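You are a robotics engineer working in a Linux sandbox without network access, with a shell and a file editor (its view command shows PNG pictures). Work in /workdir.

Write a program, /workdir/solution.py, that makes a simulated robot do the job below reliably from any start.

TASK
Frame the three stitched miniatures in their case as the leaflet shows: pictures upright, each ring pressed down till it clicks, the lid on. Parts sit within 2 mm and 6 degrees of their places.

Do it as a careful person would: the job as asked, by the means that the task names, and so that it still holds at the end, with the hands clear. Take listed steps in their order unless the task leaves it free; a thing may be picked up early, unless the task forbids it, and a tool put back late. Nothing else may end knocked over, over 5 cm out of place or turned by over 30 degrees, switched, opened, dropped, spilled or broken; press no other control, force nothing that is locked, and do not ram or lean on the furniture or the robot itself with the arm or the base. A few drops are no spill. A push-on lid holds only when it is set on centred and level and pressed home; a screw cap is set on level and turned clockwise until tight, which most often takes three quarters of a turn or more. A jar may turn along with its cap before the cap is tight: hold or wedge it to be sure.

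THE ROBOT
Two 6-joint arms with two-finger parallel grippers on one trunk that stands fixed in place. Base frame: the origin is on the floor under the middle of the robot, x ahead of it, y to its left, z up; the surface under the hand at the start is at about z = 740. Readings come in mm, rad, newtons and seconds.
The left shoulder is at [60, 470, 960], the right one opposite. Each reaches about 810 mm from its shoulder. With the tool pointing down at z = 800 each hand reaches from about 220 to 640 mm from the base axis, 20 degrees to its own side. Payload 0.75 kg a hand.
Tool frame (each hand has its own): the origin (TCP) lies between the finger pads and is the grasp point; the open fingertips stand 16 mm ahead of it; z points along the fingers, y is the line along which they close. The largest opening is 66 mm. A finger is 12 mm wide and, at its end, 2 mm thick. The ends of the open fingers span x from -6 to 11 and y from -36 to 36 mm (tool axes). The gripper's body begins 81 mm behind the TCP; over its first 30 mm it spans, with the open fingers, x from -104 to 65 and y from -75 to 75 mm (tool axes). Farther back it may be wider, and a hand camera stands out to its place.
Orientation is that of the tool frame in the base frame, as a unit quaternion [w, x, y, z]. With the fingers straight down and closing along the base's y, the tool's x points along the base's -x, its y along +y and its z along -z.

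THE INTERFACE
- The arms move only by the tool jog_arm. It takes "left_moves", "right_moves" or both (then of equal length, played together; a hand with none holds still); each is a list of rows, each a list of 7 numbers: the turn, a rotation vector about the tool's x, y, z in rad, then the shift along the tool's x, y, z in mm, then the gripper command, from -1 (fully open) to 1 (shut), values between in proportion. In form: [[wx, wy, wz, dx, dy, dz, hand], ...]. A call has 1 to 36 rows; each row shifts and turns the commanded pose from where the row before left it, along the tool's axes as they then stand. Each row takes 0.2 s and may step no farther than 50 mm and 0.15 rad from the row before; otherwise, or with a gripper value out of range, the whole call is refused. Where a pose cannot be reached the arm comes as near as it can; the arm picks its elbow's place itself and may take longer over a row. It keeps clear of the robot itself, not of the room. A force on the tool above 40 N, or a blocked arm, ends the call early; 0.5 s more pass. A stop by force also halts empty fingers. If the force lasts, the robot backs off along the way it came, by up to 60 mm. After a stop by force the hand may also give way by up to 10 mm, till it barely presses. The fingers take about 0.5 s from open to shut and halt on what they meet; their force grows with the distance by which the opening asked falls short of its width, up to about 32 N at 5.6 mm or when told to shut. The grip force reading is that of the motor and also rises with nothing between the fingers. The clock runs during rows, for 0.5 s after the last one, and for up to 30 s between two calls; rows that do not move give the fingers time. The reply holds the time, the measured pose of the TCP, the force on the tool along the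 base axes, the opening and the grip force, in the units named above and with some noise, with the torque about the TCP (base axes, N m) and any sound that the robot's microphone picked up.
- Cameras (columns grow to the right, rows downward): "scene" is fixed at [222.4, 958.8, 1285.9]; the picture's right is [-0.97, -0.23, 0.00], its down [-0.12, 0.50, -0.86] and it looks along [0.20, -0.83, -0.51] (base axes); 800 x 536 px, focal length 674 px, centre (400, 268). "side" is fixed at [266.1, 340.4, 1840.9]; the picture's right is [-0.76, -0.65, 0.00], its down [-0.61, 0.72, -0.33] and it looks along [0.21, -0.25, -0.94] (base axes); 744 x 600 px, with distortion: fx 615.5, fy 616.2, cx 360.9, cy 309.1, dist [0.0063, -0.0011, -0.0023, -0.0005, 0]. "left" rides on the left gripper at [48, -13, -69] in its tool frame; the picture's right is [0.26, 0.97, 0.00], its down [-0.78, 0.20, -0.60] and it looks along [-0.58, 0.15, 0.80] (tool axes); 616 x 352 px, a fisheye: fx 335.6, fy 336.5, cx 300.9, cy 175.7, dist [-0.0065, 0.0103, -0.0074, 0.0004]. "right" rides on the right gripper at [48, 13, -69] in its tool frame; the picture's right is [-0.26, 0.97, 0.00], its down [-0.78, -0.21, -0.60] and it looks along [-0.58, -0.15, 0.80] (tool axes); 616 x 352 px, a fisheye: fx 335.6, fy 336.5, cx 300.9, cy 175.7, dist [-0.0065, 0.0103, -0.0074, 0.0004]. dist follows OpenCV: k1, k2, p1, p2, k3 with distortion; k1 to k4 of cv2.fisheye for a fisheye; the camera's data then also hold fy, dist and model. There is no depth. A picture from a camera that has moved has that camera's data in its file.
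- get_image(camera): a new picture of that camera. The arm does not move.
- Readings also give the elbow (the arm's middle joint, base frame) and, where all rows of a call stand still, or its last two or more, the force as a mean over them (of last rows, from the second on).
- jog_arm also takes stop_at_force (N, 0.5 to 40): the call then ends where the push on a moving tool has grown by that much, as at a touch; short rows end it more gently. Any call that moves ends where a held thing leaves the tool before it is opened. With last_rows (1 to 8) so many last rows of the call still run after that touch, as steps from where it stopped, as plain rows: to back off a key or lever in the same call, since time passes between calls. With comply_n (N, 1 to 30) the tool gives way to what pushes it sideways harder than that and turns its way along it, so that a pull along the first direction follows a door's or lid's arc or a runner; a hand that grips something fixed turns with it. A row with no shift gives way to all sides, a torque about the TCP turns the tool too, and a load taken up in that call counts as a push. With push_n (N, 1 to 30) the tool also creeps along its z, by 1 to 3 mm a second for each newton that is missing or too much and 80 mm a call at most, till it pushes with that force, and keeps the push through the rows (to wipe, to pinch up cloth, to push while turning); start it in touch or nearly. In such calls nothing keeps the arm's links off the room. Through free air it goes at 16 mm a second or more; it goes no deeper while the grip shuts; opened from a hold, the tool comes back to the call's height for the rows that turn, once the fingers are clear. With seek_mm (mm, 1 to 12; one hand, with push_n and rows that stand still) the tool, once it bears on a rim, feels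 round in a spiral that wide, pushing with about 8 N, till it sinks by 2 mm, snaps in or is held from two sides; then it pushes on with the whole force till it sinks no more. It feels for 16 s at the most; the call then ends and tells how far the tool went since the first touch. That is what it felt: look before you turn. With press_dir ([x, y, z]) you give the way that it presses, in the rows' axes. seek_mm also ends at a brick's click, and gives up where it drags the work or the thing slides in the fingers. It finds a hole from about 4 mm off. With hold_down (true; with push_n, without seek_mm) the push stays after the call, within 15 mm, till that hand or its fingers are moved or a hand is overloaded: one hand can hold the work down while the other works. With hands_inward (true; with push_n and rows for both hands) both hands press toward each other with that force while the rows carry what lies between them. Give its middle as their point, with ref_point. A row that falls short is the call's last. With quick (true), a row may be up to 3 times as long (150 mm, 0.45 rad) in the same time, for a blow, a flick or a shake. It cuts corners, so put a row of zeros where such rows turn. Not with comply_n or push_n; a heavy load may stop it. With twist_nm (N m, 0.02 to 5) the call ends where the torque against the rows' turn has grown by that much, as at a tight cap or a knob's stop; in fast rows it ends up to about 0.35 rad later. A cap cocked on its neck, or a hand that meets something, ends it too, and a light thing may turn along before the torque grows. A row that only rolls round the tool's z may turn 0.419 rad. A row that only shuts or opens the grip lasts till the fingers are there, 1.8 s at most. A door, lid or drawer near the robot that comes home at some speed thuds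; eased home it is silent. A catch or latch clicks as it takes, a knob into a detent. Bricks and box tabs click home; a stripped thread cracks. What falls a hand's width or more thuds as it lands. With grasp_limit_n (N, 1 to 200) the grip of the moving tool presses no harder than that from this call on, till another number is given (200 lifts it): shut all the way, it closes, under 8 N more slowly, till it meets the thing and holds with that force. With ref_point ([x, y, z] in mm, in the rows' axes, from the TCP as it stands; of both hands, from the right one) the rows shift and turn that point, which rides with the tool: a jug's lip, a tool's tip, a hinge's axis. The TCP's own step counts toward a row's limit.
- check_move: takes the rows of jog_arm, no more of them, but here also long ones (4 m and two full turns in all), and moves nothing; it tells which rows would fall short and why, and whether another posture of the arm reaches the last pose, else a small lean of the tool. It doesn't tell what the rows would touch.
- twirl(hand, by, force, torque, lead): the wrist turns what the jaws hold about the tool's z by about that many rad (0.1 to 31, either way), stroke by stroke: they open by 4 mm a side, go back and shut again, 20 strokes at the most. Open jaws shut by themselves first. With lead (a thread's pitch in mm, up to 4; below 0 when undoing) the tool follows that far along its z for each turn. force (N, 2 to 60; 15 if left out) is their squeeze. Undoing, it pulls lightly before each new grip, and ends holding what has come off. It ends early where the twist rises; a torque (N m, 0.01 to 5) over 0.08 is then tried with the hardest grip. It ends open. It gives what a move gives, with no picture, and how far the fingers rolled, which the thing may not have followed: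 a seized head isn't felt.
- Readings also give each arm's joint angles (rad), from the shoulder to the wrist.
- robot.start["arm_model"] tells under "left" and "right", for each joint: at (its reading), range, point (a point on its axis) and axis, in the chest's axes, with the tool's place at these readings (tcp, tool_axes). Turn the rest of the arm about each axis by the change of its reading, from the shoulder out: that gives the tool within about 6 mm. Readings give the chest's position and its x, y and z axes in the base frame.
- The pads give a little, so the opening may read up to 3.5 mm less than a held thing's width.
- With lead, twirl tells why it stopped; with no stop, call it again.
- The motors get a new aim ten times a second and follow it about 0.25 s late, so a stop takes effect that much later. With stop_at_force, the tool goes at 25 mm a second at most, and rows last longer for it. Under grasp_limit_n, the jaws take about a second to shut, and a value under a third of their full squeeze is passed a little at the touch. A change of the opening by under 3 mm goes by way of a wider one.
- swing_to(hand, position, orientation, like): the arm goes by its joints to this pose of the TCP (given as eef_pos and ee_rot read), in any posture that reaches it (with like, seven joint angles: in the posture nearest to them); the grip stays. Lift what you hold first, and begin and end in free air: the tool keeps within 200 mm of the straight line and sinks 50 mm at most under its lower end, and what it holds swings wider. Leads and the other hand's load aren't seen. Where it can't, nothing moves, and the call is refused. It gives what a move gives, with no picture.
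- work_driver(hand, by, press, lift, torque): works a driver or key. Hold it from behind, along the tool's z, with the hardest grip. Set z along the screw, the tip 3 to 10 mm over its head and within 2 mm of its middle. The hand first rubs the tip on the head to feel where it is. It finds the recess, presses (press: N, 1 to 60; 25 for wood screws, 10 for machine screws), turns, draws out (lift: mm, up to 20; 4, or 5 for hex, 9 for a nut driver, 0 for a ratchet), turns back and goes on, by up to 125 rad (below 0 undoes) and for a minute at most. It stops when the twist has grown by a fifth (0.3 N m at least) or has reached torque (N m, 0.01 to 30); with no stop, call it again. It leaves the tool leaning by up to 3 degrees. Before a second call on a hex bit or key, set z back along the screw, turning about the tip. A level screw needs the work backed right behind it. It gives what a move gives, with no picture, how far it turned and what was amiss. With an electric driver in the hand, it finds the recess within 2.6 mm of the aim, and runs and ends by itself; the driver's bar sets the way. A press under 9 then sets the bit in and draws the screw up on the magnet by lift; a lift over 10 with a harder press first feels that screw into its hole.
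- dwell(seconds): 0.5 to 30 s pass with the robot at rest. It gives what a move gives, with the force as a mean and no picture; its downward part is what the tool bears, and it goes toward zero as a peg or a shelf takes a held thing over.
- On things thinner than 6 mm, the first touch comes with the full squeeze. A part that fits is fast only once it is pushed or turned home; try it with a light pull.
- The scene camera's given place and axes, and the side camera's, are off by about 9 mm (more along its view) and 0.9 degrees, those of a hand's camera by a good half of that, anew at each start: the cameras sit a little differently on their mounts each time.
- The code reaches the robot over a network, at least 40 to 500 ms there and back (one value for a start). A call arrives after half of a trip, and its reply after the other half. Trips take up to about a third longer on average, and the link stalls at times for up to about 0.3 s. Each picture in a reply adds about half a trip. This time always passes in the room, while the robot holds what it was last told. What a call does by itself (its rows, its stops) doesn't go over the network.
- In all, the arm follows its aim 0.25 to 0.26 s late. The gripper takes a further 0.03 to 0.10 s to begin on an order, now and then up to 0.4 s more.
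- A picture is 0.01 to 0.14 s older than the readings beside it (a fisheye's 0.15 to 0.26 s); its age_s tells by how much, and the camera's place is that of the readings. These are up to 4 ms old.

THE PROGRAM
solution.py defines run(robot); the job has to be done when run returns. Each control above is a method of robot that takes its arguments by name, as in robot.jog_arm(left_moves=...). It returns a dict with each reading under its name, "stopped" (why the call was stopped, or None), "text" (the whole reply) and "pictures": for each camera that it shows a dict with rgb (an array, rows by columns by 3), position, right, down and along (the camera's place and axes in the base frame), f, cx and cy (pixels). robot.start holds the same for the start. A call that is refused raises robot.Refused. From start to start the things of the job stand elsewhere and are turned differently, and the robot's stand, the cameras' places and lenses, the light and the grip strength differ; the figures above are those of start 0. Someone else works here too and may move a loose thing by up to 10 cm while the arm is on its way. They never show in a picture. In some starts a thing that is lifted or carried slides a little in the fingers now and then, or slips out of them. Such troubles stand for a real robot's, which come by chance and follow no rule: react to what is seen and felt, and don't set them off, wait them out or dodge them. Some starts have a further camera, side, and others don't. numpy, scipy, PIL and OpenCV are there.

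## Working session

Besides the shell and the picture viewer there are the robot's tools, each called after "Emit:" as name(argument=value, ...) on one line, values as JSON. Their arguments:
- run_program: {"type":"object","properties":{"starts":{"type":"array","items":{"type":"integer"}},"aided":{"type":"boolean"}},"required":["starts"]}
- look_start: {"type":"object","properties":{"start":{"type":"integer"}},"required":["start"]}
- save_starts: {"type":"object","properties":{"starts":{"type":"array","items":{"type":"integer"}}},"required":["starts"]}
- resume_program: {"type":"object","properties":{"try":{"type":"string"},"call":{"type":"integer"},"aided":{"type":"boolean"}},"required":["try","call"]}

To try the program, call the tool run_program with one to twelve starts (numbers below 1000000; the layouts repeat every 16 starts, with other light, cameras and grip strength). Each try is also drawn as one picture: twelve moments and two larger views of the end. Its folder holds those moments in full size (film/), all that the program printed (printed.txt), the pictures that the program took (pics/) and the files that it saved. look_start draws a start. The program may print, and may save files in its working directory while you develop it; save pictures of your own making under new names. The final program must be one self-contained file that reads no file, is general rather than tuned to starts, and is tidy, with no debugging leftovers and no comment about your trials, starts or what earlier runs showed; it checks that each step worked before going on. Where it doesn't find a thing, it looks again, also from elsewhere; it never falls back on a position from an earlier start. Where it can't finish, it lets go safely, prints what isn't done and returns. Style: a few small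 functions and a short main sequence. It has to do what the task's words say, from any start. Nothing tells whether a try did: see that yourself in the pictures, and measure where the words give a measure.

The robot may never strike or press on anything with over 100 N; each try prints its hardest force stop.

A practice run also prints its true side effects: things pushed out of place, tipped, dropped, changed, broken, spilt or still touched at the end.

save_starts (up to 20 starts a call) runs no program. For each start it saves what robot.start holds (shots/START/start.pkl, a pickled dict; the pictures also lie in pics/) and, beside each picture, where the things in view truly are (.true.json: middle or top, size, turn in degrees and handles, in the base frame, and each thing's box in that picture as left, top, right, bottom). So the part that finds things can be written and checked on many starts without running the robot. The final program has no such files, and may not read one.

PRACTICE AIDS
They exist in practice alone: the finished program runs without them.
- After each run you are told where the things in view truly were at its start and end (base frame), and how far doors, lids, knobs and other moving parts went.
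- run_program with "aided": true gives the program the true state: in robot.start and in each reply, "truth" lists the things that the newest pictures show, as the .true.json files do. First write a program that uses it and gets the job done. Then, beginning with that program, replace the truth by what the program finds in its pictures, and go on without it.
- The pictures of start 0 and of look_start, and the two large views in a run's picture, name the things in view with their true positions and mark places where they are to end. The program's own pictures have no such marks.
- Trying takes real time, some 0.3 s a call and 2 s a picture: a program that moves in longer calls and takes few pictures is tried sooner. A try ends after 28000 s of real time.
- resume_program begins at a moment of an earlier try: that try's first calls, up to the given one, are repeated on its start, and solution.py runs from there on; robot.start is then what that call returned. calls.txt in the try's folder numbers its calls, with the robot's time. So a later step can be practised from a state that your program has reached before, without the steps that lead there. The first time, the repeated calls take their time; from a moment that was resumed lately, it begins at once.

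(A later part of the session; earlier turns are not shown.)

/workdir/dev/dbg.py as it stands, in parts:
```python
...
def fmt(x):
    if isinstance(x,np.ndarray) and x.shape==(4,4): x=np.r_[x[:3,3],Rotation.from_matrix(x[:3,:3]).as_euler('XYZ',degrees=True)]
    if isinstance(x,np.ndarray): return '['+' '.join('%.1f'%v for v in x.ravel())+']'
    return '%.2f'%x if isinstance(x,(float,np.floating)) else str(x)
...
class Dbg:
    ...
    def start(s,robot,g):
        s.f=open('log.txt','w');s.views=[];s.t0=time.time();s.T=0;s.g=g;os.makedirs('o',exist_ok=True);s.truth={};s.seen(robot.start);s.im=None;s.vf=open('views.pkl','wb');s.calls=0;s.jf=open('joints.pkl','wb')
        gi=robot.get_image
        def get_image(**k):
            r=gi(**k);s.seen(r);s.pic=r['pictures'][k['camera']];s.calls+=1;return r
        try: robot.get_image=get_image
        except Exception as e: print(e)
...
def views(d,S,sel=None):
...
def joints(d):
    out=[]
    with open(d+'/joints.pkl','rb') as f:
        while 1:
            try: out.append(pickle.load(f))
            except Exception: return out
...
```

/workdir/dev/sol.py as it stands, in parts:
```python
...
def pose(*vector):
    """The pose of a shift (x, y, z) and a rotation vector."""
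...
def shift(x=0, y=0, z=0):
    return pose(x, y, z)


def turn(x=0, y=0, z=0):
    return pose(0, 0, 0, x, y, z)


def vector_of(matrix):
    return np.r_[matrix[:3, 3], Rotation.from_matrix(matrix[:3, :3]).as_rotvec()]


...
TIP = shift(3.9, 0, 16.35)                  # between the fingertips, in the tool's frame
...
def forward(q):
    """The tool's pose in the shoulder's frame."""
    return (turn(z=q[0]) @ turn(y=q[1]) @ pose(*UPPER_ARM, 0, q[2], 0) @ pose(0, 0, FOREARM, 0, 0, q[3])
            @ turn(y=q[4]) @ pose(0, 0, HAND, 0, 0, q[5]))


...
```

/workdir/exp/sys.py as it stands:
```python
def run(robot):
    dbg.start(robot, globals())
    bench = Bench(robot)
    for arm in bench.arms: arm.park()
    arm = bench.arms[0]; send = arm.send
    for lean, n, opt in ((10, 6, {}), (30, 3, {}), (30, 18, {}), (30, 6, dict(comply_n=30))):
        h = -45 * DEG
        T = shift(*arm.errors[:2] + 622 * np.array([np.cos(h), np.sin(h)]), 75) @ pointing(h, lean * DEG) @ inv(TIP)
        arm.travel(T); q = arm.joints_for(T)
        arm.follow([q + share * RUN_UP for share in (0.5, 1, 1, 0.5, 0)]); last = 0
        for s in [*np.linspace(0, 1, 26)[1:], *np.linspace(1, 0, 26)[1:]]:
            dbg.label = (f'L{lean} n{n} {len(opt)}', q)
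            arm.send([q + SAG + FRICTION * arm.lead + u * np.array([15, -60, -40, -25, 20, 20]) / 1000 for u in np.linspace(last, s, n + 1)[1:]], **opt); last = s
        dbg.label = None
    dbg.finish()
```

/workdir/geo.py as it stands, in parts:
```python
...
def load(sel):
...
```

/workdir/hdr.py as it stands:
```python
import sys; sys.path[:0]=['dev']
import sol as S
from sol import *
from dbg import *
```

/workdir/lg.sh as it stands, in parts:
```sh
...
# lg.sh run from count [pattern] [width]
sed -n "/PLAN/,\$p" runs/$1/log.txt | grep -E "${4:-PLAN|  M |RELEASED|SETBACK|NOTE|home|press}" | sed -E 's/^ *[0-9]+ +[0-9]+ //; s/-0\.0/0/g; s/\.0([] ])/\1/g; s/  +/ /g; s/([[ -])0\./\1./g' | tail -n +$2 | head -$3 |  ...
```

```bash
cd /workdir; for s in 14; do grep -E "PLAN|  M |RELEASED|NOTE|home|press|settle" runs/020_start$s/log.txt | sed -n '/PLAN sampler/,/PLAN oval ring/p' | grep -v "M seat" | sed -E 's/^ *[0-9]+ +[0-9]+ c[0-9]+ //; s/-0\.0/0/g; s/\.0([] ])/\1/g; s/  +/ /g; s/([[ -])0\./\1./g; s/ case [^]]*\] [^ ]* [^ ]*//' | cut -c1-150; done
```

```text
v120 PLAN sampler left 1.95 lean .00 [-185 160 -9 0 0 0]
v121 settle 3 [1.6 -.2 -.1] [-.2 -.2 .1 1.9 2.6 -.8]
v122 settle 1 [.5 .3 -.3] [-1.6 -.5 .1 3.6 3.9 -1.5]
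v126 PLAN sampler right .40 lean 10.00 [0 -68 20 0 0 0]
v127 settle 1 [-.5 .9 -.4] [-1.3 -.2 -.2 2.5 3.8 -1.1]
v128 settle 1 [0 .6 .5] [-1.5 .3 -.2 1.6 4.9 2.6]
v131 settle 1 [.4 -.2 .2] [-1.5 -1 3.1 3.8 1.2 .5]
v132 M line_up .80 [.6 -.5 5.8 0 -.3 0] p3.5 F [.9 1.4 3] [-.7 -68.5 15 0 0 -.2] TRUE[0 -70 25.9 1 -1]
v132 settle 6 [-.3 -.3 -.1] [-.2 .2 1.7 2.8 1.1 2.7]
v133 M line_up .78 [.3 -.5 5.5 .2 -.3 .1] p3.6 F [1.2 1.9 1.5] [-.6 -68.5 15 0 0 -.2] TRUE[0 -70 25.9 1 -1]
v133 settle 1 [0 -.3 0] [1 -.4 2.6 .2 -1 0]
v134 M line_up .79 [.5 -.5 5.7 .3 .1 -.3] p3.6 F [-.4 .6 2] [-.6 -68.4 15 0 0 -.2] TRUE[0 -70 25.9 1 -1]
v135 M enter .79 [0 -.3 2.7 0 0 -.4] p3.4 F [-1.7 -.7 7.1] [-.6 -69.8 15 0 0 0] TRUE[-1 -71 22.9 1 -1]
v136 M enter .80 [0 -.2 2.6 -.4 -.1 -.5] p3.4 F [-4.1 -2.1 10] [-.6 -69.7 15 0 0 .2] TRUE[-1 -71 22.9 1 -1]
v137 M enter .80 [0 -.1 2.7 -.6 -.1 -.4] p3.4 F [-4.8 -4 8.8] [-.6 -69.7 15 0 0 .3] TRUE[-1 -70 22.9 1 -1]
v138 M enter .79 [1.2 .9 2.4 -1.5 -.4 0] p3.2 F [.6 -.9 11.4] [-.3 -69.9 15 0 0 .6] TRUE[0 -69 22.9 2 0]
v139 M enter .80 [1.1 .9 2.3 -1.8 -.6 0] p3.2 F [-1.5 -1 7.5] [-.4 -69.9 15 0 0 .8] TRUE[0 -69 22.9 2 0]
v139 settle 3 [.4 .3 .2] [-2 -.2 2.7 2.3 0 -1.1]
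v140 M line_up .79 [1.1 .5 5.7 .4 -.2 -.2] p3.5 F [1.7 .5 2.1] [-.5 -69.8 15 0 0 .2] TRUE[0 -70 25.9 1 0]
v141 M enter .79 [.3 -.2 3.1 .2 -.3 -.3] p3.2 F [0 0 8.7] [-.5 -69.9 15 0 0 .2] TRUE[-1 -70 22.9 1 0]
v142 M enter .80 [0 -.3 3 0 -.3 .1] p3.2 F [3.5 .5 12.3] [-.6 -69.9 15 0 0 .2] TRUE[-1 -70 22.9 1 0]
v143 M enter .74 [.2 .1 2.5 .3 -.5 -.3] p3.6 F [-.5 -.3 11.7] [-.7 -69.9 15 0 0 .2] TRUE[-1 -70 22.9 1 0]
v144 M enter .80 [.1 -.3 2.9 -.2 -.3 -.2] p3.1 F [.8 -1.2 9.7] [-.6 -69.9 15 0 0 .2] TRUE[-1 -70 22.9 1 0]
v145 M enter .80 [.1 -.2 2.9 -.3 -.4 .3] p3.1 F [-2.1 -3.3 10.6] [-.6 -69.9 15 0 0 0] TRUE[-1 -70 22.9 1 0]
v145 settle 2 [-.1 -.2 -.8] [-.9 -1.5 4.8 3.7 -3 -1.3]
v146 M line_up .78 [.7 -.2 4.1 .6 -.3 -.2] p3.6 F [.9 .8 2.1] [-.6 -70 15 0 0 .1] TRUE[0 -71 24.9 1 0]
v147 M enter .80 [.8 -1.4 3.1 .4 -.4 -.7] p3.1 F [1.4 1.2 10] [-.6 -70.1 15 0 0 .4] TRUE[0 -71 22.9 1 -1]
v148 M enter .78 [.8 -.8 2.6 .5 -.4 -.5] p3.5 F [-1.3 -1.7 9.3] [-.6 -70.1 15 0 0 .2] TRUE[0 -71 22.9 1 0]
v149 M enter .80 [.7 -1.1 3.1 0 -.4 .1] p3.1 F [2.3 .6 13.7] [-.5 -70 15 0 0 .2] TRUE[0 -71 22.9 1 0]
v150 M enter .76 [.7 -.6 2.6 .1 -.2 .2] p3.4 F [-1.7 -3 9.6] [-.5 -70 15 0 0 .1] TRUE[0 -72 22.9 1 0]
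v151 M enter .81 [.7 -.9 2.9 -.3 -.4 0] p3 F [1.8 -.7 10.5] [-.6 -70 15 0 0 .2] TRUE[0 -71 22.9 1 0]
v154 PLAN sampler right .00 lean .00 [0 -68 20 0 0 0]
v155 settle 1 [-.4 -.4 -.8] [.2 -.1 -.2 1 3.1 2.3]
v156 settle 3 [1.1 1.2 0] [-.8 -.5 2.1 1.1 .1 -.6]
v159 settle 2 [-.1 .5 -.2] [-2 -.8 -.9 1.4 4.8 -1.2]
v160 M line_up .73 [-.3 2.1 5.2 .3 -.4 0] p3.8 F [2.5 1.1 2.3] [-.8 -67.7 15 0 0 .7] TRUE[-1 -66 25.9 0 0]
v160 settle 3 [-.7 -.3 -1.4] [-.5 -3.6 3.9 -.6 1.3 .5]
v161 M line_up .68 [-1.4 .7 4.8 -.1 .4 0] p3.6 F [-.4 .9 2.1] [-.7 -67.8 15 0 0 .6] TRUE[-2 -67 25.9 0 1]
v161 settle 4 [-.1 .7 .6] [-.6 1.3 -2.6 -.3 5 -.6]
v162 M line_up .76 [-.3 2 6.3 .3 -.6 -.1] p3.7 F [3.1 1 2.1] [-.9 -67.8 15 0 0 .8] TRUE[-2 -66 26.9 0 0]
v163 M enter .76 [-1 1.8 2.7 .1 -.4 .4] p3.7 F [2 1 9.2] [-.6 -67.7 15 0 0 .4] TRUE[-2 -66 22.9 0 0]
v164 M enter .77 [-.9 1.7 2.5 .1 -.1 0] p3.8 F [-1.7 .9 7.6] [-.5 -67.7 15 0 0 .4] TRUE[-2 -66 22.9 0 0]
v165 M enter .78 [-.9 1.7 2.5 0 0 .1] p3.8 F [-8.5 -4.1 7.8] [-.5 -67.7 15 0 0 .4] TRUE[-2 -66 22.9 0 0]
v166 M enter .78 [-.9 1.7 2.4 .2 0 .4] p3.8 F [-5.8 -2 7.6] [-.2 -67.7 15 0 0 .5] TRUE[-1 -66 22.9 0 1]
v167 M enter .77 [-.9 1.7 2.4 .3 0 .3] p3.8 F [1.2 2.9 11] [.3 -67.6 15 0 0 .7] TRUE[-1 -66 22.9 0 1]
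v167 settle 1 [-.3 .3 -.3] [-1 1.3 -3.5 -.5 6.1 -3.5]
v168 M line_up .71 [-.9 2.3 5.2 .6 -.2 0] p3.5 F [-2 -2.1 1.7] [.6 -68.3 15 0 0 .4] TRUE[0 -66 25.9 0 0]
v168 settle 3 [.1 0 -1] [-.7 -.8 1.6 -1.9 4.3 .1]
v169 M line_up .76 [-.1 1.2 4.5 .2 -.5 .1] p3.8 F [.6 .6 1.2] [.5 -68.3 15 0 0 .3] TRUE[0 -68 24.9 0 0]
v169 settle 2 [-.5 .3 -1.2] [.8 -.3 -1.1 .3 6.7 -.1]
v170 M line_up .70 [-1.1 1.9 4.9 .3 .2 -.1] p3.5 F [2.7 1 1.9] [.4 -68.2 15 0 0 .5] TRUE[-1 -67 25.9 0 0]
v171 M enter .78 [-1.8 1.4 2.4 -.1 0 -.1] p3.9 F [-4.3 -3.1 5.5] [.3 -68.1 15 0 0 .4] TRUE[-2 -67 22.9 0 0]
v172 M enter .77 [-1.6 1.3 2.5 -.2 .1 .2] p3.9 F [-3.6 -1.5 7.1] [.4 -67.9 15 0 0 .5] TRUE[-1 -67 22.9 0 1]
v173 M enter .78 [-1.3 1.4 2.5 .2 -.1 .7] p3.7 F [-1.1 .5 10.7] [.7 -67.6 15 0 0 .1] TRUE[-1 -66 22.9 0 1]
v174 M enter .78 [-1.2 1.4 2.4 .2 -.1 .7] p3.7 F [-2.2 1.6 10.9] [.7 -67.6 15 0 0 .1] TRUE[-1 -66 22.9 0 1]
v175 M enter .78 [-.5 1.7 2.4 .5 -.2 .4] p3.7 F [-4.4 -1.2 11.6] [.5 -67.5 15 0 0 .1] TRUE[0 -66 22.9 0 0]
v175 settle 5 [.1 .5 1.3] [.2 0 -1.1 -.6 4.2 -.5]
v176 M line_up .79 [-.2 2.3 6.9 .7 -.3 -.1] p3.5 F [1.7 .7 1.6] [.5 -67.7 15 0 0 0] TRUE[0 -65 27.9 0 0]
v176 settle 1 [.2 .1 -.3] [.8 -1.9 1.7 -2.2 1.8 1.4]
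v177 M line_up .78 [-.2 1.5 5.7 .1 -.3 .1] p3.6 F [-2.7 -1.3 1.7] [.4 -67.6 15 0 0 -.1] TRUE[0 -66 26.9 0 0]
v177 settle 1 [-.5 -.2 .2] [.4 .7 -2.8 -1.6 5.3 -2.1]
v178 M line_up .71 [-1 1.5 6 .4 -.4 -.2] p3.5 F [2.8 1.6 2.1] [.5 -67.6 15 0 0 -.1] TRUE[0 -66 26.9 0 0]
v179 M enter .79 [-2.3 1.2 2.6 -.1 -.2 -.1] p3.7 F [.1 .4 7.7] [.7 -67.5 15 0 0 -.2] TRUE[-2 -66 22.9 0 0]
v180 M enter .79 [-1.4 1.7 2.6 -.1 -.5 .8] p3.8 F [.5 1 12.1] [.8 -67.5 15 0 0 -.1] TRUE[-1 -66 22.9 0 0]
v181 M enter .77 [-1.1 1.9 2.5 .1 -.3 .5] p3.7 F [-4.6 -1.5 8.6] [.7 -67.5 15 0 0 -.1] TRUE[0 -66 22.9 0 0]
v182 M enter .77 [-.5 2 2.4 .3 -.1 .5] p3.6 F [-7.5 -1.8 10.7] [.7 -67.5 15 0 0 -.1] TRUE[0 -66 22.9 0 0]
v183 M enter .78 [-.5 2.1 2.3 .3 .2 0] p3.6 F [-7.1 -1.2 11] [.5 -67.9 15 0 0 -.8] TRUE[0 -66 22.9 0 -1]
v186 PLAN sampler right .00 lean .00 [0 -68 20 0 0 0]
v187 settle 2 [.1 .9 -.6] [.6 -1.5 4.2 -.9 .8 3.6]
v190 settle 6 [.6 .1 1.1] [-.3 1.2 -2.7 -1.1 4.3 -.8]
v191 M line_up .78 [.8 2.7 6.9 .5 .2 -.2] p2.5 F [1.9 1.6 2.6] [.1 -68.4 15 0 0 -.8] TRUE[1 -66 27.9 0 -1]
v191 settle 4 [.1 .4 -.3] [-1.8 -.8 1.7 1.4 2.3 -.9]
v192 M line_up .77 [-.2 1.8 5.4 -.1 -.5 0] p2.6 F [2.1 1.3 2.7] [.3 -68.3 15 0 0 -.9] TRUE[0 -67 25.9 1 -1]
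v192 settle 3 [.3 .1 -.5] [-1.7 -1.8 2.6 1.7 1.4 -.1]
v193 M line_up .75 [-.2 1.7 4.8 .2 -.4 0] p2.7 F [3.7 1.5 1.8] [.4 -68.3 15 0 0 -.9] TRUE[0 -67 25.9 0 -1]
v194 M enter .76 [-.3 .7 2.3 .1 -.3 0] p2.5 F [.8 -.2 3.5] [.3 -68.1 15 0 0 -.8] TRUE[0 -67 22.9 0 -1]
v195 M enter .77 [-.2 0 .5 -.3 .1 .3] p2.5 F [.4 .6 6.4] [-.4 -68.3 15 0 0 -.9] TRUE[-1 -68 20.9 0 -1]
v195 home [1.3 -1.1 1.3] [-3.4 -2.2 5.6]
v196 M press .76 [-.2 0 .5 -.3 0 .2] p2.5 F [-3.4 -2.2 5.6] [-.4 -68.2 15 0 0 -.8] TRUE[-1 -68 20.9 0 -1]
v197 RELEASED sampler .79 [-.7 -1.2 -1.5 .3 -1.7 -.2] hi -.89 TRUE[-1 -69 19.9 0 0]
v198 PLAN oval ring right 1.42 lean 25.00 [0 68 22.9 0 0 0]
```

```bash
cd /workdir; cat > t.py <<'E'
exec(open('/workdir/hdr.py').read())
import re
d='runs/020_start14'
log=open(d+'/log.txt').read()
J={j['c']:j for j in joints(d)}
V={v.id:v for v in views(d,S,range(159,184))}
q0=None
for c,vid,fn,miss in re.findall(r'c(\d+) v(\d+) +M (\w+) \S+ (\[.*?\])',log):
    c=int(c);vid=int(vid)
    if vid not in V: continue
    j=J[c-1];v=V[vid];case=[t for t in v.x['tags'] if t[0]=='case'][0][1]
    if q0 is None:q0=j['read'];print(q0)
    tool=v.x['tool']@TIP;h=turn(z=-q0[0])
    e=inv(case)@tool
    print(vid,fn[:4],'aim',np.round((j['aim']-q0)*1000).astype(int),'read',np.round((j['read']-q0)*1000).astype(int),'err',fmt(np.r_[h[:3,:3]@(e-tool)[:3,3],h[:3,:3]@vector_of(inv(case))[3:]*1000]),'lat %.1f'%(h@e)[1,3])
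E
python3 t.py
```

```text
[ 0.57  0.83  1.15 -0.05  1.23  0.61]
159 seat aim [  1  -8 -18  -2   8   5] read [0 0 0 0 0 0] err [-1.7 -0.1 0.2 0.7 -3.5 3.8] lat -55.7
160 line aim [ -2  11 -20   3  -7  -5] read [  4  18 -19  -3  -7   1] err [-1.0 -0.0 0.2 5.8 -0.5 4.5] lat -54.7
161 line aim [ -1   8 -15   0  -8  -4] read [  2  20 -19   0  -1  -4] err [-1.1 -0.2 -0.0 5.1 1.8 2.0] lat -55.5
162 line aim [  0   6 -11  -1 -17  -5] read [  3  13 -12  -1 -12  -1] err [-1.1 -0.4 0.3 2.5 -0.7 2.2] lat -54.8
163 ente aim [  5  17 -11  -1 -22   0] read [  2  15  -2   0 -27  -1] err [-1.1 -0.4 0.4 2.5 0.5 1.7] lat -54.7
164 ente aim [ -3  18 -11  -1 -22   4] read [  2  16  -4   1 -25   0] err [-1.0 -0.2 0.2 4.3 2.8 0.4] lat -54.8
165 ente aim [ -7  20 -11  -3 -22  -5] read [  2  21 -13   2 -16  -1] err [-1.3 -0.2 0.2 3.1 1.1 -0.6] lat -54.8
166 ente aim [-12  21 -11  -4 -22  -8] read [  1  20 -11   2 -20  -9] err [-1.4 -0.2 0.1 4.7 1.2 0.9] lat -55.0
167 ente aim [-17  22 -11  -4 -22  -4] read [  0  19 -11   2 -23 -12] err [-1.2 0.1 0.4 4.1 1.3 1.9] lat -55.2
168 line aim [ -3   7 -11   1 -22  -8] read [  1  12  -6  -1 -25   0] err [-1.1 -0.1 0.0 5.8 1.6 2.6] lat -55.5
169 line aim [ -2   7 -10  -7 -19   0] read [  1  16 -12  -5 -18   1] err [-1.2 0.1 0.1 3.6 0.5 2.2] lat -56.7
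170 line aim [ -1  11 -20  -1  -7  -1] read [  1  20 -19  -3  -8   4] err [-0.9 -0.1 0.1 4.5 -1.2 4.4] lat -55.7
171 ente aim [  4  20 -19  -1 -12   5] read [  2  21 -13  -3 -15   6] err [-1.2 0.1 0.3 3.2 -0.2 2.4] lat -55.3
172 ente aim [ -3  21 -19  -3 -17  -4] read [  2  23 -18  -2 -11  -1] err [-1.4 -0.2 0.2 5.0 -0.1 2.3] lat -55.3
173 ente aim [ -8  23 -19  -4 -22  -3] read [  1  24 -19  -1 -14  -4] err [-1.4 0.0 0.3 5.9 0.0 1.8] lat -55.4
174 ente aim [-13  24 -19  -3 -25   7] read [  1  23 -17   0 -16  -5] err [-1.4 -0.1 0.3 4.9 -0.1 2.5] lat -55.5
175 ente aim [-18  25 -19  -2 -28  14] read [  0  23 -16   1 -22   0] err [-1.6 -0.2 0.2 3.4 -1.1 3.5] lat -55.5
176 line aim [  0  11 -21  -2 -13   8] read [  2  14 -17  -2 -15  11] err [-1.5 -0.3 -0.0 4.4 -1.0 3.3] lat -55.3
177 line aim [  2  11 -20  -9 -12  11] read [  3  20 -22  -8  -9  12] err [-1.4 -0.2 0.2 3.3 -0.5 3.3] lat -55.9
178 line aim [  1   9 -17  -7 -15  12] read [  4  13 -11  -9 -18  20] err [-1.4 0.1 -0.1 3.9 -0.1 3.0] lat -55.5
179 ente aim [  6  15  -9 -10 -28  18] read [  5  14  -1  -9 -29  21] err [-1.5 -0.2 0.3 4.5 2.6 1.2] lat -55.0
180 ente aim [ -1  16  -9 -12 -37   9] read [  5  16  -3 -10 -33   6] err [-1.5 -0.0 0.6 4.2 2.0 1.4] lat -55.0
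181 ente aim [ -7  17  -9 -12 -38  22] read [  5  18  -6 -10 -32  10] err [-1.8 -0.2 0.2 3.1 1.5 1.5] lat -55.1
182 ente aim [-12  19  -9 -11 -38  25] read [  4  17  -4  -7 -36  12] err [-1.9 -0.3 0.3 2.6 1.6 1.0] lat -55.3
183 ente aim [-17  20  -9 -11 -35  28] read [  3  18  -6  -5 -32  26] err [-1.4 -0.1 0.1 2.7 2.8 0.2] lat -55.5
```

```bash
cd /workdir; cat > t.py <<'E'
exec(open('/workdir/hdr.py').read())
import re
for s in (4,5,7,9,11,12,13,14):
    d=f'runs/020_start{s}'
    log=open(d+'/log.txt').read()
    J={j['c']:j for j in joints(d)}
    L=re.findall(r'c(\d+) v(\d+) +M (line_up) \S+ (\[.*?\])',log)
    V={v.id:v for v in views(d,S,[int(l[1]) for l in L])}
    o={}
    for c,vid,fn,miss in L:
        j=J[int(c)-1];v=V[int(vid)];p=v.x['pic'];sg=1 if j['side']=='left' else -1
        m=shift(48.1,-12.6*sg,-69.1)@turn(z=np.pi/2-0.2595*sg)@turn(x=-0.6387)
        r=inv(shift(60,470*sg,960))@pose(*p['position'],*Rotation.from_matrix(np.c_[p['right'],p['down'],p['along']]).as_rotvec())@inv(m)
        e=vector_of(inv(forward(j['read']))@r)*[1,1,1,1e3,1e3,1e3]
        o.setdefault(j['side'],[]).append(e)
        if s==14 and 130<int(vid)<195:
            t=[t for t in v.x['tags'] if t[0]=='sight'][0];print(vid,fmt(e),fmt(inv(v.x['tool'])@t[3]),miss)
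    for k,e in o.items(): print(s,k,len(e),fmt(np.mean(e,0)),fmt(np.std(e,0)))
E
python3 t.py
```

```text
4 left 8 [0.1 0.2 0.1 0.1 -0.4 0.2] [0.4 0.2 0.2 0.9 0.5 0.8]
4 right 10 [-0.1 0.5 -0.4 -0.9 -0.0 -0.8] [0.2 0.3 0.2 0.8 0.8 0.6]
5 left 16 [0.5 -0.5 -0.0 -1.0 0.4 1.4] [0.3 0.5 0.3 1.3 1.3 0.8]
5 right 10 [-0.1 0.2 -0.5 0.4 -2.1 -0.3] [0.1 0.2 0.2 0.9 0.6 0.6]
7 left 9 [0.0 -0.7 0.2 0.1 -0.1 0.6] [0.4 0.2 0.4 1.1 1.4 0.5]
7 right 10 [-0.5 -0.3 -0.2 1.0 0.1 -0.5] [0.2 0.2 0.2 0.8 0.9 0.8]
9 left 9 [-0.3 -0.5 0.4 -0.5 0.2 0.4] [0.3 0.2 0.2 0.6 1.1 0.6]
9 right 6 [-0.5 -0.2 -0.2 -1.1 -0.8 -0.1] [0.2 0.2 0.2 0.7 0.4 0.5]
11 right 18 [-0.2 0.3 -0.0 -0.0 -0.1 0.3] [0.3 0.3 0.2 0.7 0.9 1.1]
12 left 8 [0.3 0.2 0.1 0.4 -1.1 0.8] [0.2 0.5 0.2 0.5 1.1 1.4]
12 right 8 [0.1 0.3 -0.3 0.2 0.6 -0.7] [0.1 0.3 0.2 0.9 1.2 0.5]
13 left 9 [0.2 0.3 0.0 0.4 -1.2 2.4] [0.4 0.3 0.3 0.9 0.9 0.6]
13 right 10 [0.2 0.1 -0.3 0.9 -1.3 -0.3] [0.2 0.3 0.3 0.6 0.7 0.8]
132 [1.0 0.8 1.3 0.5 -1.1 1.4] [7.8 -0.3 20.5 -179.9 -10.3 90.0] [0.6 -0.5 5.8 -0.0 -0.3 -0.0]
133 [0.8 0.4 0.9 0.0 -1.1 -0.2] [7.7 -0.3 20.6 -179.8 -10.1 90.0] [0.3 -0.5 5.5 0.2 -0.3 0.1]
134 [1.3 0.3 1.3 0.2 1.2 -2.9] [7.8 -0.3 20.5 -179.9 -10.1 90.0] [0.5 -0.5 5.7 0.3 0.1 -0.3]
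140 [0.9 0.8 1.2 -0.8 -1.2 -0.8] [7.9 -0.3 20.5 180.0 -12.2 89.8] [1.1 0.5 5.7 0.4 -0.2 -0.2]
146 [1.7 0.4 1.4 -0.0 -2.0 1.4] [8.0 -0.3 20.6 -179.9 -12.8 89.9] [0.7 -0.2 4.1 0.6 -0.3 -0.2]
160 [1.5 0.6 1.2 -0.6 -0.5 0.2] [4.4 -0.2 20.3 179.6 0.2 180.0] [-0.3 2.1 5.2 0.3 -0.4 0.0]
161 [1.3 0.6 0.6 0.7 -1.3 0.5] [4.6 -0.2 20.1 179.7 -0.1 179.9] [-1.4 0.7 4.8 -0.1 0.4 -0.0]
162 [1.5 0.9 1.3 -0.7 -1.5 -1.2] [4.5 -0.2 20.2 179.7 0.1 180.0] [-0.3 2.0 6.3 0.3 -0.6 -0.1]
168 [1.5 0.6 1.0 0.8 -0.5 -0.9] [4.6 -0.1 20.1 179.6 -0.3 179.9] [-0.9 2.3 5.2 0.6 -0.2 0.0]
169 [1.3 0.5 1.1 0.5 -1.4 -0.6] [4.5 -0.2 20.3 179.6 -0.1 179.9] [-0.1 1.2 4.5 0.2 -0.5 0.1]
170 [1.8 0.9 0.9 -0.4 1.7 -0.5] [4.6 -0.1 20.1 179.5 -0.3 179.9] [-1.1 1.9 4.9 0.3 0.2 -0.1]
176 [1.6 0.9 1.0 -0.5 0.0 0.3] [4.6 -0.1 20.1 179.4 -0.4 179.9] [-0.2 2.3 6.9 0.7 -0.3 -0.1]
177 [1.5 0.8 0.8 0.8 -0.3 -0.6] [4.6 -0.2 20.2 179.5 -0.3 179.9] [-0.2 1.5 5.7 0.1 -0.3 0.1]
178 [1.4 0.7 0.8 -1.4 -2.0 -1.0] [4.7 -0.1 20.1 179.4 -0.4 180.0] [-1.0 1.5 6.0 0.4 -0.4 -0.2]
191 [1.4 0.8 1.1 1.7 -2.6 -2.2] [2.9 -0.2 19.0 -179.8 -0.2 179.8] [0.8 2.7 6.9 0.5 0.2 -0.2]
192 [1.5 0.8 1.1 0.8 0.0 0.9] [2.8 -0.3 19.1 -179.7 -0.1 179.8] [-0.2 1.8 5.4 -0.1 -0.5 -0.0]
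193 [1.3 0.3 1.4 -0.0 1.3 -1.8] [2.8 -0.3 19.2 -179.8 -0.1 179.8] [-0.2 1.7 4.8 0.2 -0.4 0.0]
14 right 45 [1.3 0.8 1.0 0.0 -0.7 -0.3] [0.3 0.2 0.2 0.8 1.0 1.0]
```

```bash
cd /workdir; cat > t.py <<'E'
exec(open('/workdir/hdr.py').read())
import glob
for s in range(16):
    try: r=pickle.load(open(f'shots/{s}/start.pkl','rb'))
    except Exception as e: continue
    o=[]
    for side,sg in(('left',1),('right',-1)):
        p=r['pictures'][side];w,x,y,z=r[side+'_ee_rot']
        tool=pose(*r[side+'_eef_pos'],*Rotation.from_quat([x,y,z,w]).as_rotvec())
        m=shift(48.1,-12.6*sg,-69.1)@turn(z=np.pi/2-0.2595*sg)@turn(x=-0.6387)
        c=pose(*p['position'],*Rotation.from_matrix(np.c_[p['right'],p['down'],p['along']]).as_rotvec())
        o.append(fmt(vector_of(inv(tool)@c@inv(m))*[1,1,1,1e3,1e3,1e3]))
    print(s,*o,r['chest position'] if 'chest position' in r else '')
print({k:v for k,v in p.items() if k!='rgb'},r['right_eef_pos'],r['right_ee_rot'],list(r))
for v in views('runs/020_start14',S,(160,161,162)): print({k:v for k,v in v.x['pic'].items() if k!='rgb'})
E
python3 t.py; grep -n get_image runs/020_start14/calls.txt | head -2
```

```text
0 [0.5 0.1 0.0 1.4 0.4 0.8] [-0.3 -0.6 -0.2 -0.2 1.0 0.1] [0.1, -0.1, 959.9]
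1 [0.7 -0.4 0.1 -0.5 -1.0 -0.2] [-0.4 -0.5 -0.3 0.8 -0.4 0.1] [-0.1, -0.1, 960.0]
2 [-0.8 0.4 0.1 -1.4 -1.4 0.6] [0.1 0.6 -0.0 -0.5 0.8 0.3] [-0.0, -0.1, 960.0]
3 [-0.1 -0.8 -0.1 -1.6 0.6 0.1] [-0.9 -0.1 -0.3 -1.1 0.5 1.3] [-0.0, -0.1, 960.0]
4 [0.2 0.4 0.2 -0.6 1.1 -0.2] [-0.1 0.1 -0.2 1.3 -0.2 -1.1] [0.2, -0.3, 960.0]
5 [0.2 0.3 0.4 -0.6 -0.8 0.5] [-0.2 -0.2 -0.5 -0.4 0.3 -0.2] [0.1, 0.0, 960.1]
6 [-0.4 0.9 0.5 1.4 -0.1 -0.4] [0.1 0.3 -0.3 2.0 0.4 -2.2] [0.1, 0.0, 959.9]
7 [0.0 -0.6 0.1 0.3 0.2 1.1] [-0.7 -0.4 -0.3 0.9 0.3 -0.4] [-0.0, 0.2, 960.0]
8 [0.1 0.1 0.3 0.1 -1.0 1.0] [-0.5 -0.4 -0.2 1.2 0.4 -0.5] [-0.1, 0.1, 960.1]
9 [-0.6 -0.8 0.2 -2.5 0.7 -0.2] [-0.8 0.4 -0.4 -0.5 -1.0 -1.2] [0.1, 0.1, 959.9]
10 [-1.1 -0.1 -0.1 -1.4 -1.5 1.5] [-0.7 0.3 -0.3 -0.1 -2.0 1.5] [-0.2, 0.0, 960.1]
11 [-1.2 0.1 -0.2 -1.0 -0.1 1.5] [-0.2 0.8 -0.2 -1.3 -0.6 1.6] [-0.0, 0.0, 960.1]
12 [-0.0 0.4 0.2 0.1 -0.9 -0.7] [0.2 -0.1 -0.2 1.3 -0.0 -1.5] [-0.0, 0.1, 960.0]
13 [-0.3 0.5 0.2 -0.8 -1.3 2.3] [0.3 -0.3 -0.0 1.8 -1.4 0.9] [-0.1, 0.1, 960.1]
14 [-0.9 -0.1 0.0 -1.6 1.0 0.7] [1.4 0.8 0.6 -0.7 0.7 -0.3] [0.0, -0.1, 960.1]
15 [-1.2 0.2 0.2 0.9 -1.1 0.4] [0.0 0.5 -0.4 2.3 -1.1 -0.3] [0.0, -0.0, 960.0]
{'position': array([ 275.9, -127.2, 1067.3]), 'right': array([ 0.25,  0.97, -0.02]), 'down': array([ 0.78, -0.19,  0.59]), 'along': array([ 0.57, -0.16, -0.8 ]), 'f': 335.6, 'cx': 300.9, 'cy': 175.7, 'fy': 336.5, 'dist': array([-0.01,  0.01, -0.01,  0.  ]), 'model': 'fisheye', 'age_s': 0.177} [323.6, -141.1, 997.7] [-0.004, -0.002, 1.0, -0.006] ['stopped', 'text', 'time_s', 'left_eef_pos', 'left_ee_rot', 'left_force', 'left_torque', 'left_width', 'left_gripper_force', 'left_joint angles', 'left_elbow', 'right_eef_pos', 'right_ee_rot', 'right_force', 'right_torque', 'right_width', 'right_gripper_force',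 'right_joint angles', 'right_elbow', 'chest position', 'chest axes', 'pictures', 'arm_model']
{'position': array([ 459.1, -171.5,  862.6]), 'right': array([ 0.27,  0.96, -0.07]), 'down': array([ 0.79, -0.17,  0.59]), 'along': array([ 0.55, -0.22, -0.8 ]), 'f': 335.6, 'cx': 300.9, 'cy': 175.7, 'fy': 336.5, 'dist': array([-0.01,  0.01, -0.01,  0.  ]), 'model': 'fisheye', 'age_s': 0.169}
{'position': array([ 458.9, -172.5,  862.6]), 'right': array([ 0.27,  0.96, -0.08]), 'down': array([ 0.79, -0.17,  0.59]), 'along': array([ 0.55, -0.22, -0.81]), 'f': 335.6, 'cx': 300.9, 'cy': 175.7, 'fy': 336.5, 'dist': array([-0.01,  0.01, -0.01,  0.  ]), 'model': 'fisheye', 'age_s': 0.18}
{'position': array([ 458.7, -171.6,  863.4]), 'right': array([ 0.27,  0.96, -0.07]), 'down': array([ 0.79, -0.18,  0.59]), 'along': array([ 0.56, -0.21, -0.8 ]), 'f': 335.6, 'cx': 300.9, 'cy': 175.7, 'fy': 336.5, 'dist': array([-0.01,  0.01, -0.01,  0.  ]), 'model': 'fisheye', 'age_s': 0.187}
5:5 10.2 s get_image
7:7 13.0 s get_image
```

```bash
cd /workdir; for s in 4 5 7 9 11 12 13 14; do grep -E "M seat" runs/020_start$s/log.txt | sed -nE 's/.*case [^]]*\] ([0-9.-]+) ([0-9]+)\.[0-9]+ .*/\1(\2)/p' | tr '\n' ' '; echo; done; cat runs/020_start*/log.txt | grep -E "M line_up" | sed -nE 's/.*case [^]]*\] ([0-9.-]+) ([0-9]+)\.[0-9]+ .*/\1(\2)/p' | sort | head -12 | tr '\n' ' '; cat ed.py; grep -B3 -A12 -E "SETBACK" runs/020_start9/log.txt | cut -c1-160
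```

```text
0.91(64) 0.45(55) 0.83(49) 0.83(87) 0.82(78) 0.79(86) 
0.75(81) 0.84(65) 0.85(66) 0.85(78) 0.85(79) 0.80(80) 
0.83(64) 0.65(61) 0.87(66) 0.79(75) 0.89(82) 0.78(100) 
0.85(52) 0.86(68) 0.81(69) 0.82(85) 0.79(83) 0.79(108) 
0.74(51) 0.86(53) 0.89(57) 0.75(89) 0.83(85) 0.74(108) 
0.84(69) 0.68(65) 0.84(70) 0.83(72) 0.52(9) 0.76(103) 
0.66(67) 0.53(20) 0.89(55) 0.75(77) 0.82(74) 0.73(83) 
0.88(61) 0.83(33) 0.85(41) 0.76(26) 0.51(6) 0.76(65) 0.74(82) 0.85(75) 0.78(89) 
0.47(50) 0.60(68) 0.61(73) 0.63(71) 0.65(64) 0.66(30) 0.67(33) 0.68(83) 0.71(55) 0.71(61) 0.71(84) 0.72(106) def sub(f,*pairs):
    f='/workdir/src/'+f;s=open(f).read()
    for a,b in zip(pairs[::2],pairs[1::2]):
        if '…' in a:
            x,y=a.split('…');i=s.index(x);j=s.index(y,i+len(x))+len(y);s=s[:i]+b+s[j:]
        else:
            assert s.count(a)==1,(s.count(a),a);s=s.replace(a,b)
    open(f,'w').write(s)
1063  784 c412 v124 identify [98.8 49.4 5.4] square ring 0.91 [97.1 48.3 0.4 -0.1 -0.1 82.7] TRUE[96.0 47.0 0.4 0.0 -97.0] [2.5 5.5 9.0 -5.3 2.5 8.4]
1064  784 c412 v124 PLAN square ring left 4.35 lean 35.00 [-87.0 -40.0 0.0 -0.0 0.0 0.0]
1066  784 c412 v124 anchored [1.4 -11.2 -9.2 4.3 -2.1 3.7]
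1071  790 c414 v125 SETBACK it is not where it should be
1080  799 c420 v126 CASE 0.72 [0.5 0.7 0.9 -0.1 0.5 -0.0]
1080  799 c420 v126 CK square ring
1084  804 c422 v127 refind 0.03 [95.9 60.7 0.0 -2.8 -1.7 84.8]
1085  804 c422 v127 identify [97.1 48.3 6.4]
1089  807 c424 v128 refind 0.00 [96.2 48.3 0.3 -0.1 -0.1 82.8]
1089  807 c424 v128 identify [97.1 48.3 6.4]
1094  811 c426 v129 identify [95.5 118.0 6.0] square ring 0.86 [96.8 117.8 -0.2 -0.7 -0.5 -3.7] TRUE[96.0 116.0 0.4 0.0 -93.0] [3.3 5.4 8.8 -4.6 4.0 7.2]
1095  811 c426 v129 PLAN square ring left 3.63 lean 25.00 [-87.0 -40.0 0.0 -0.0 0.0 -90.0]
1098  811 c426 v129 anchored [2.5 -29.5 -5.6 0.4 1.9 -1.9]
1101  817 c428 v130 pre 0.93 [96.0 117.7 0.1 0.0 -0.1 -3.4] TRUE[96.0 116.0 0.4 0.0 -93.0]
1104  822 c430 v130   settle 2 [0.5 -0.3 0.5] [-1.5 -4.7 2.1 3.9 -1.5 0.9]
1106  822 c431 v131 at 0.91 [96.3 117.7 0.4 0.0 -0.1 -3.4] [0.7 -0.8 0.4]
```

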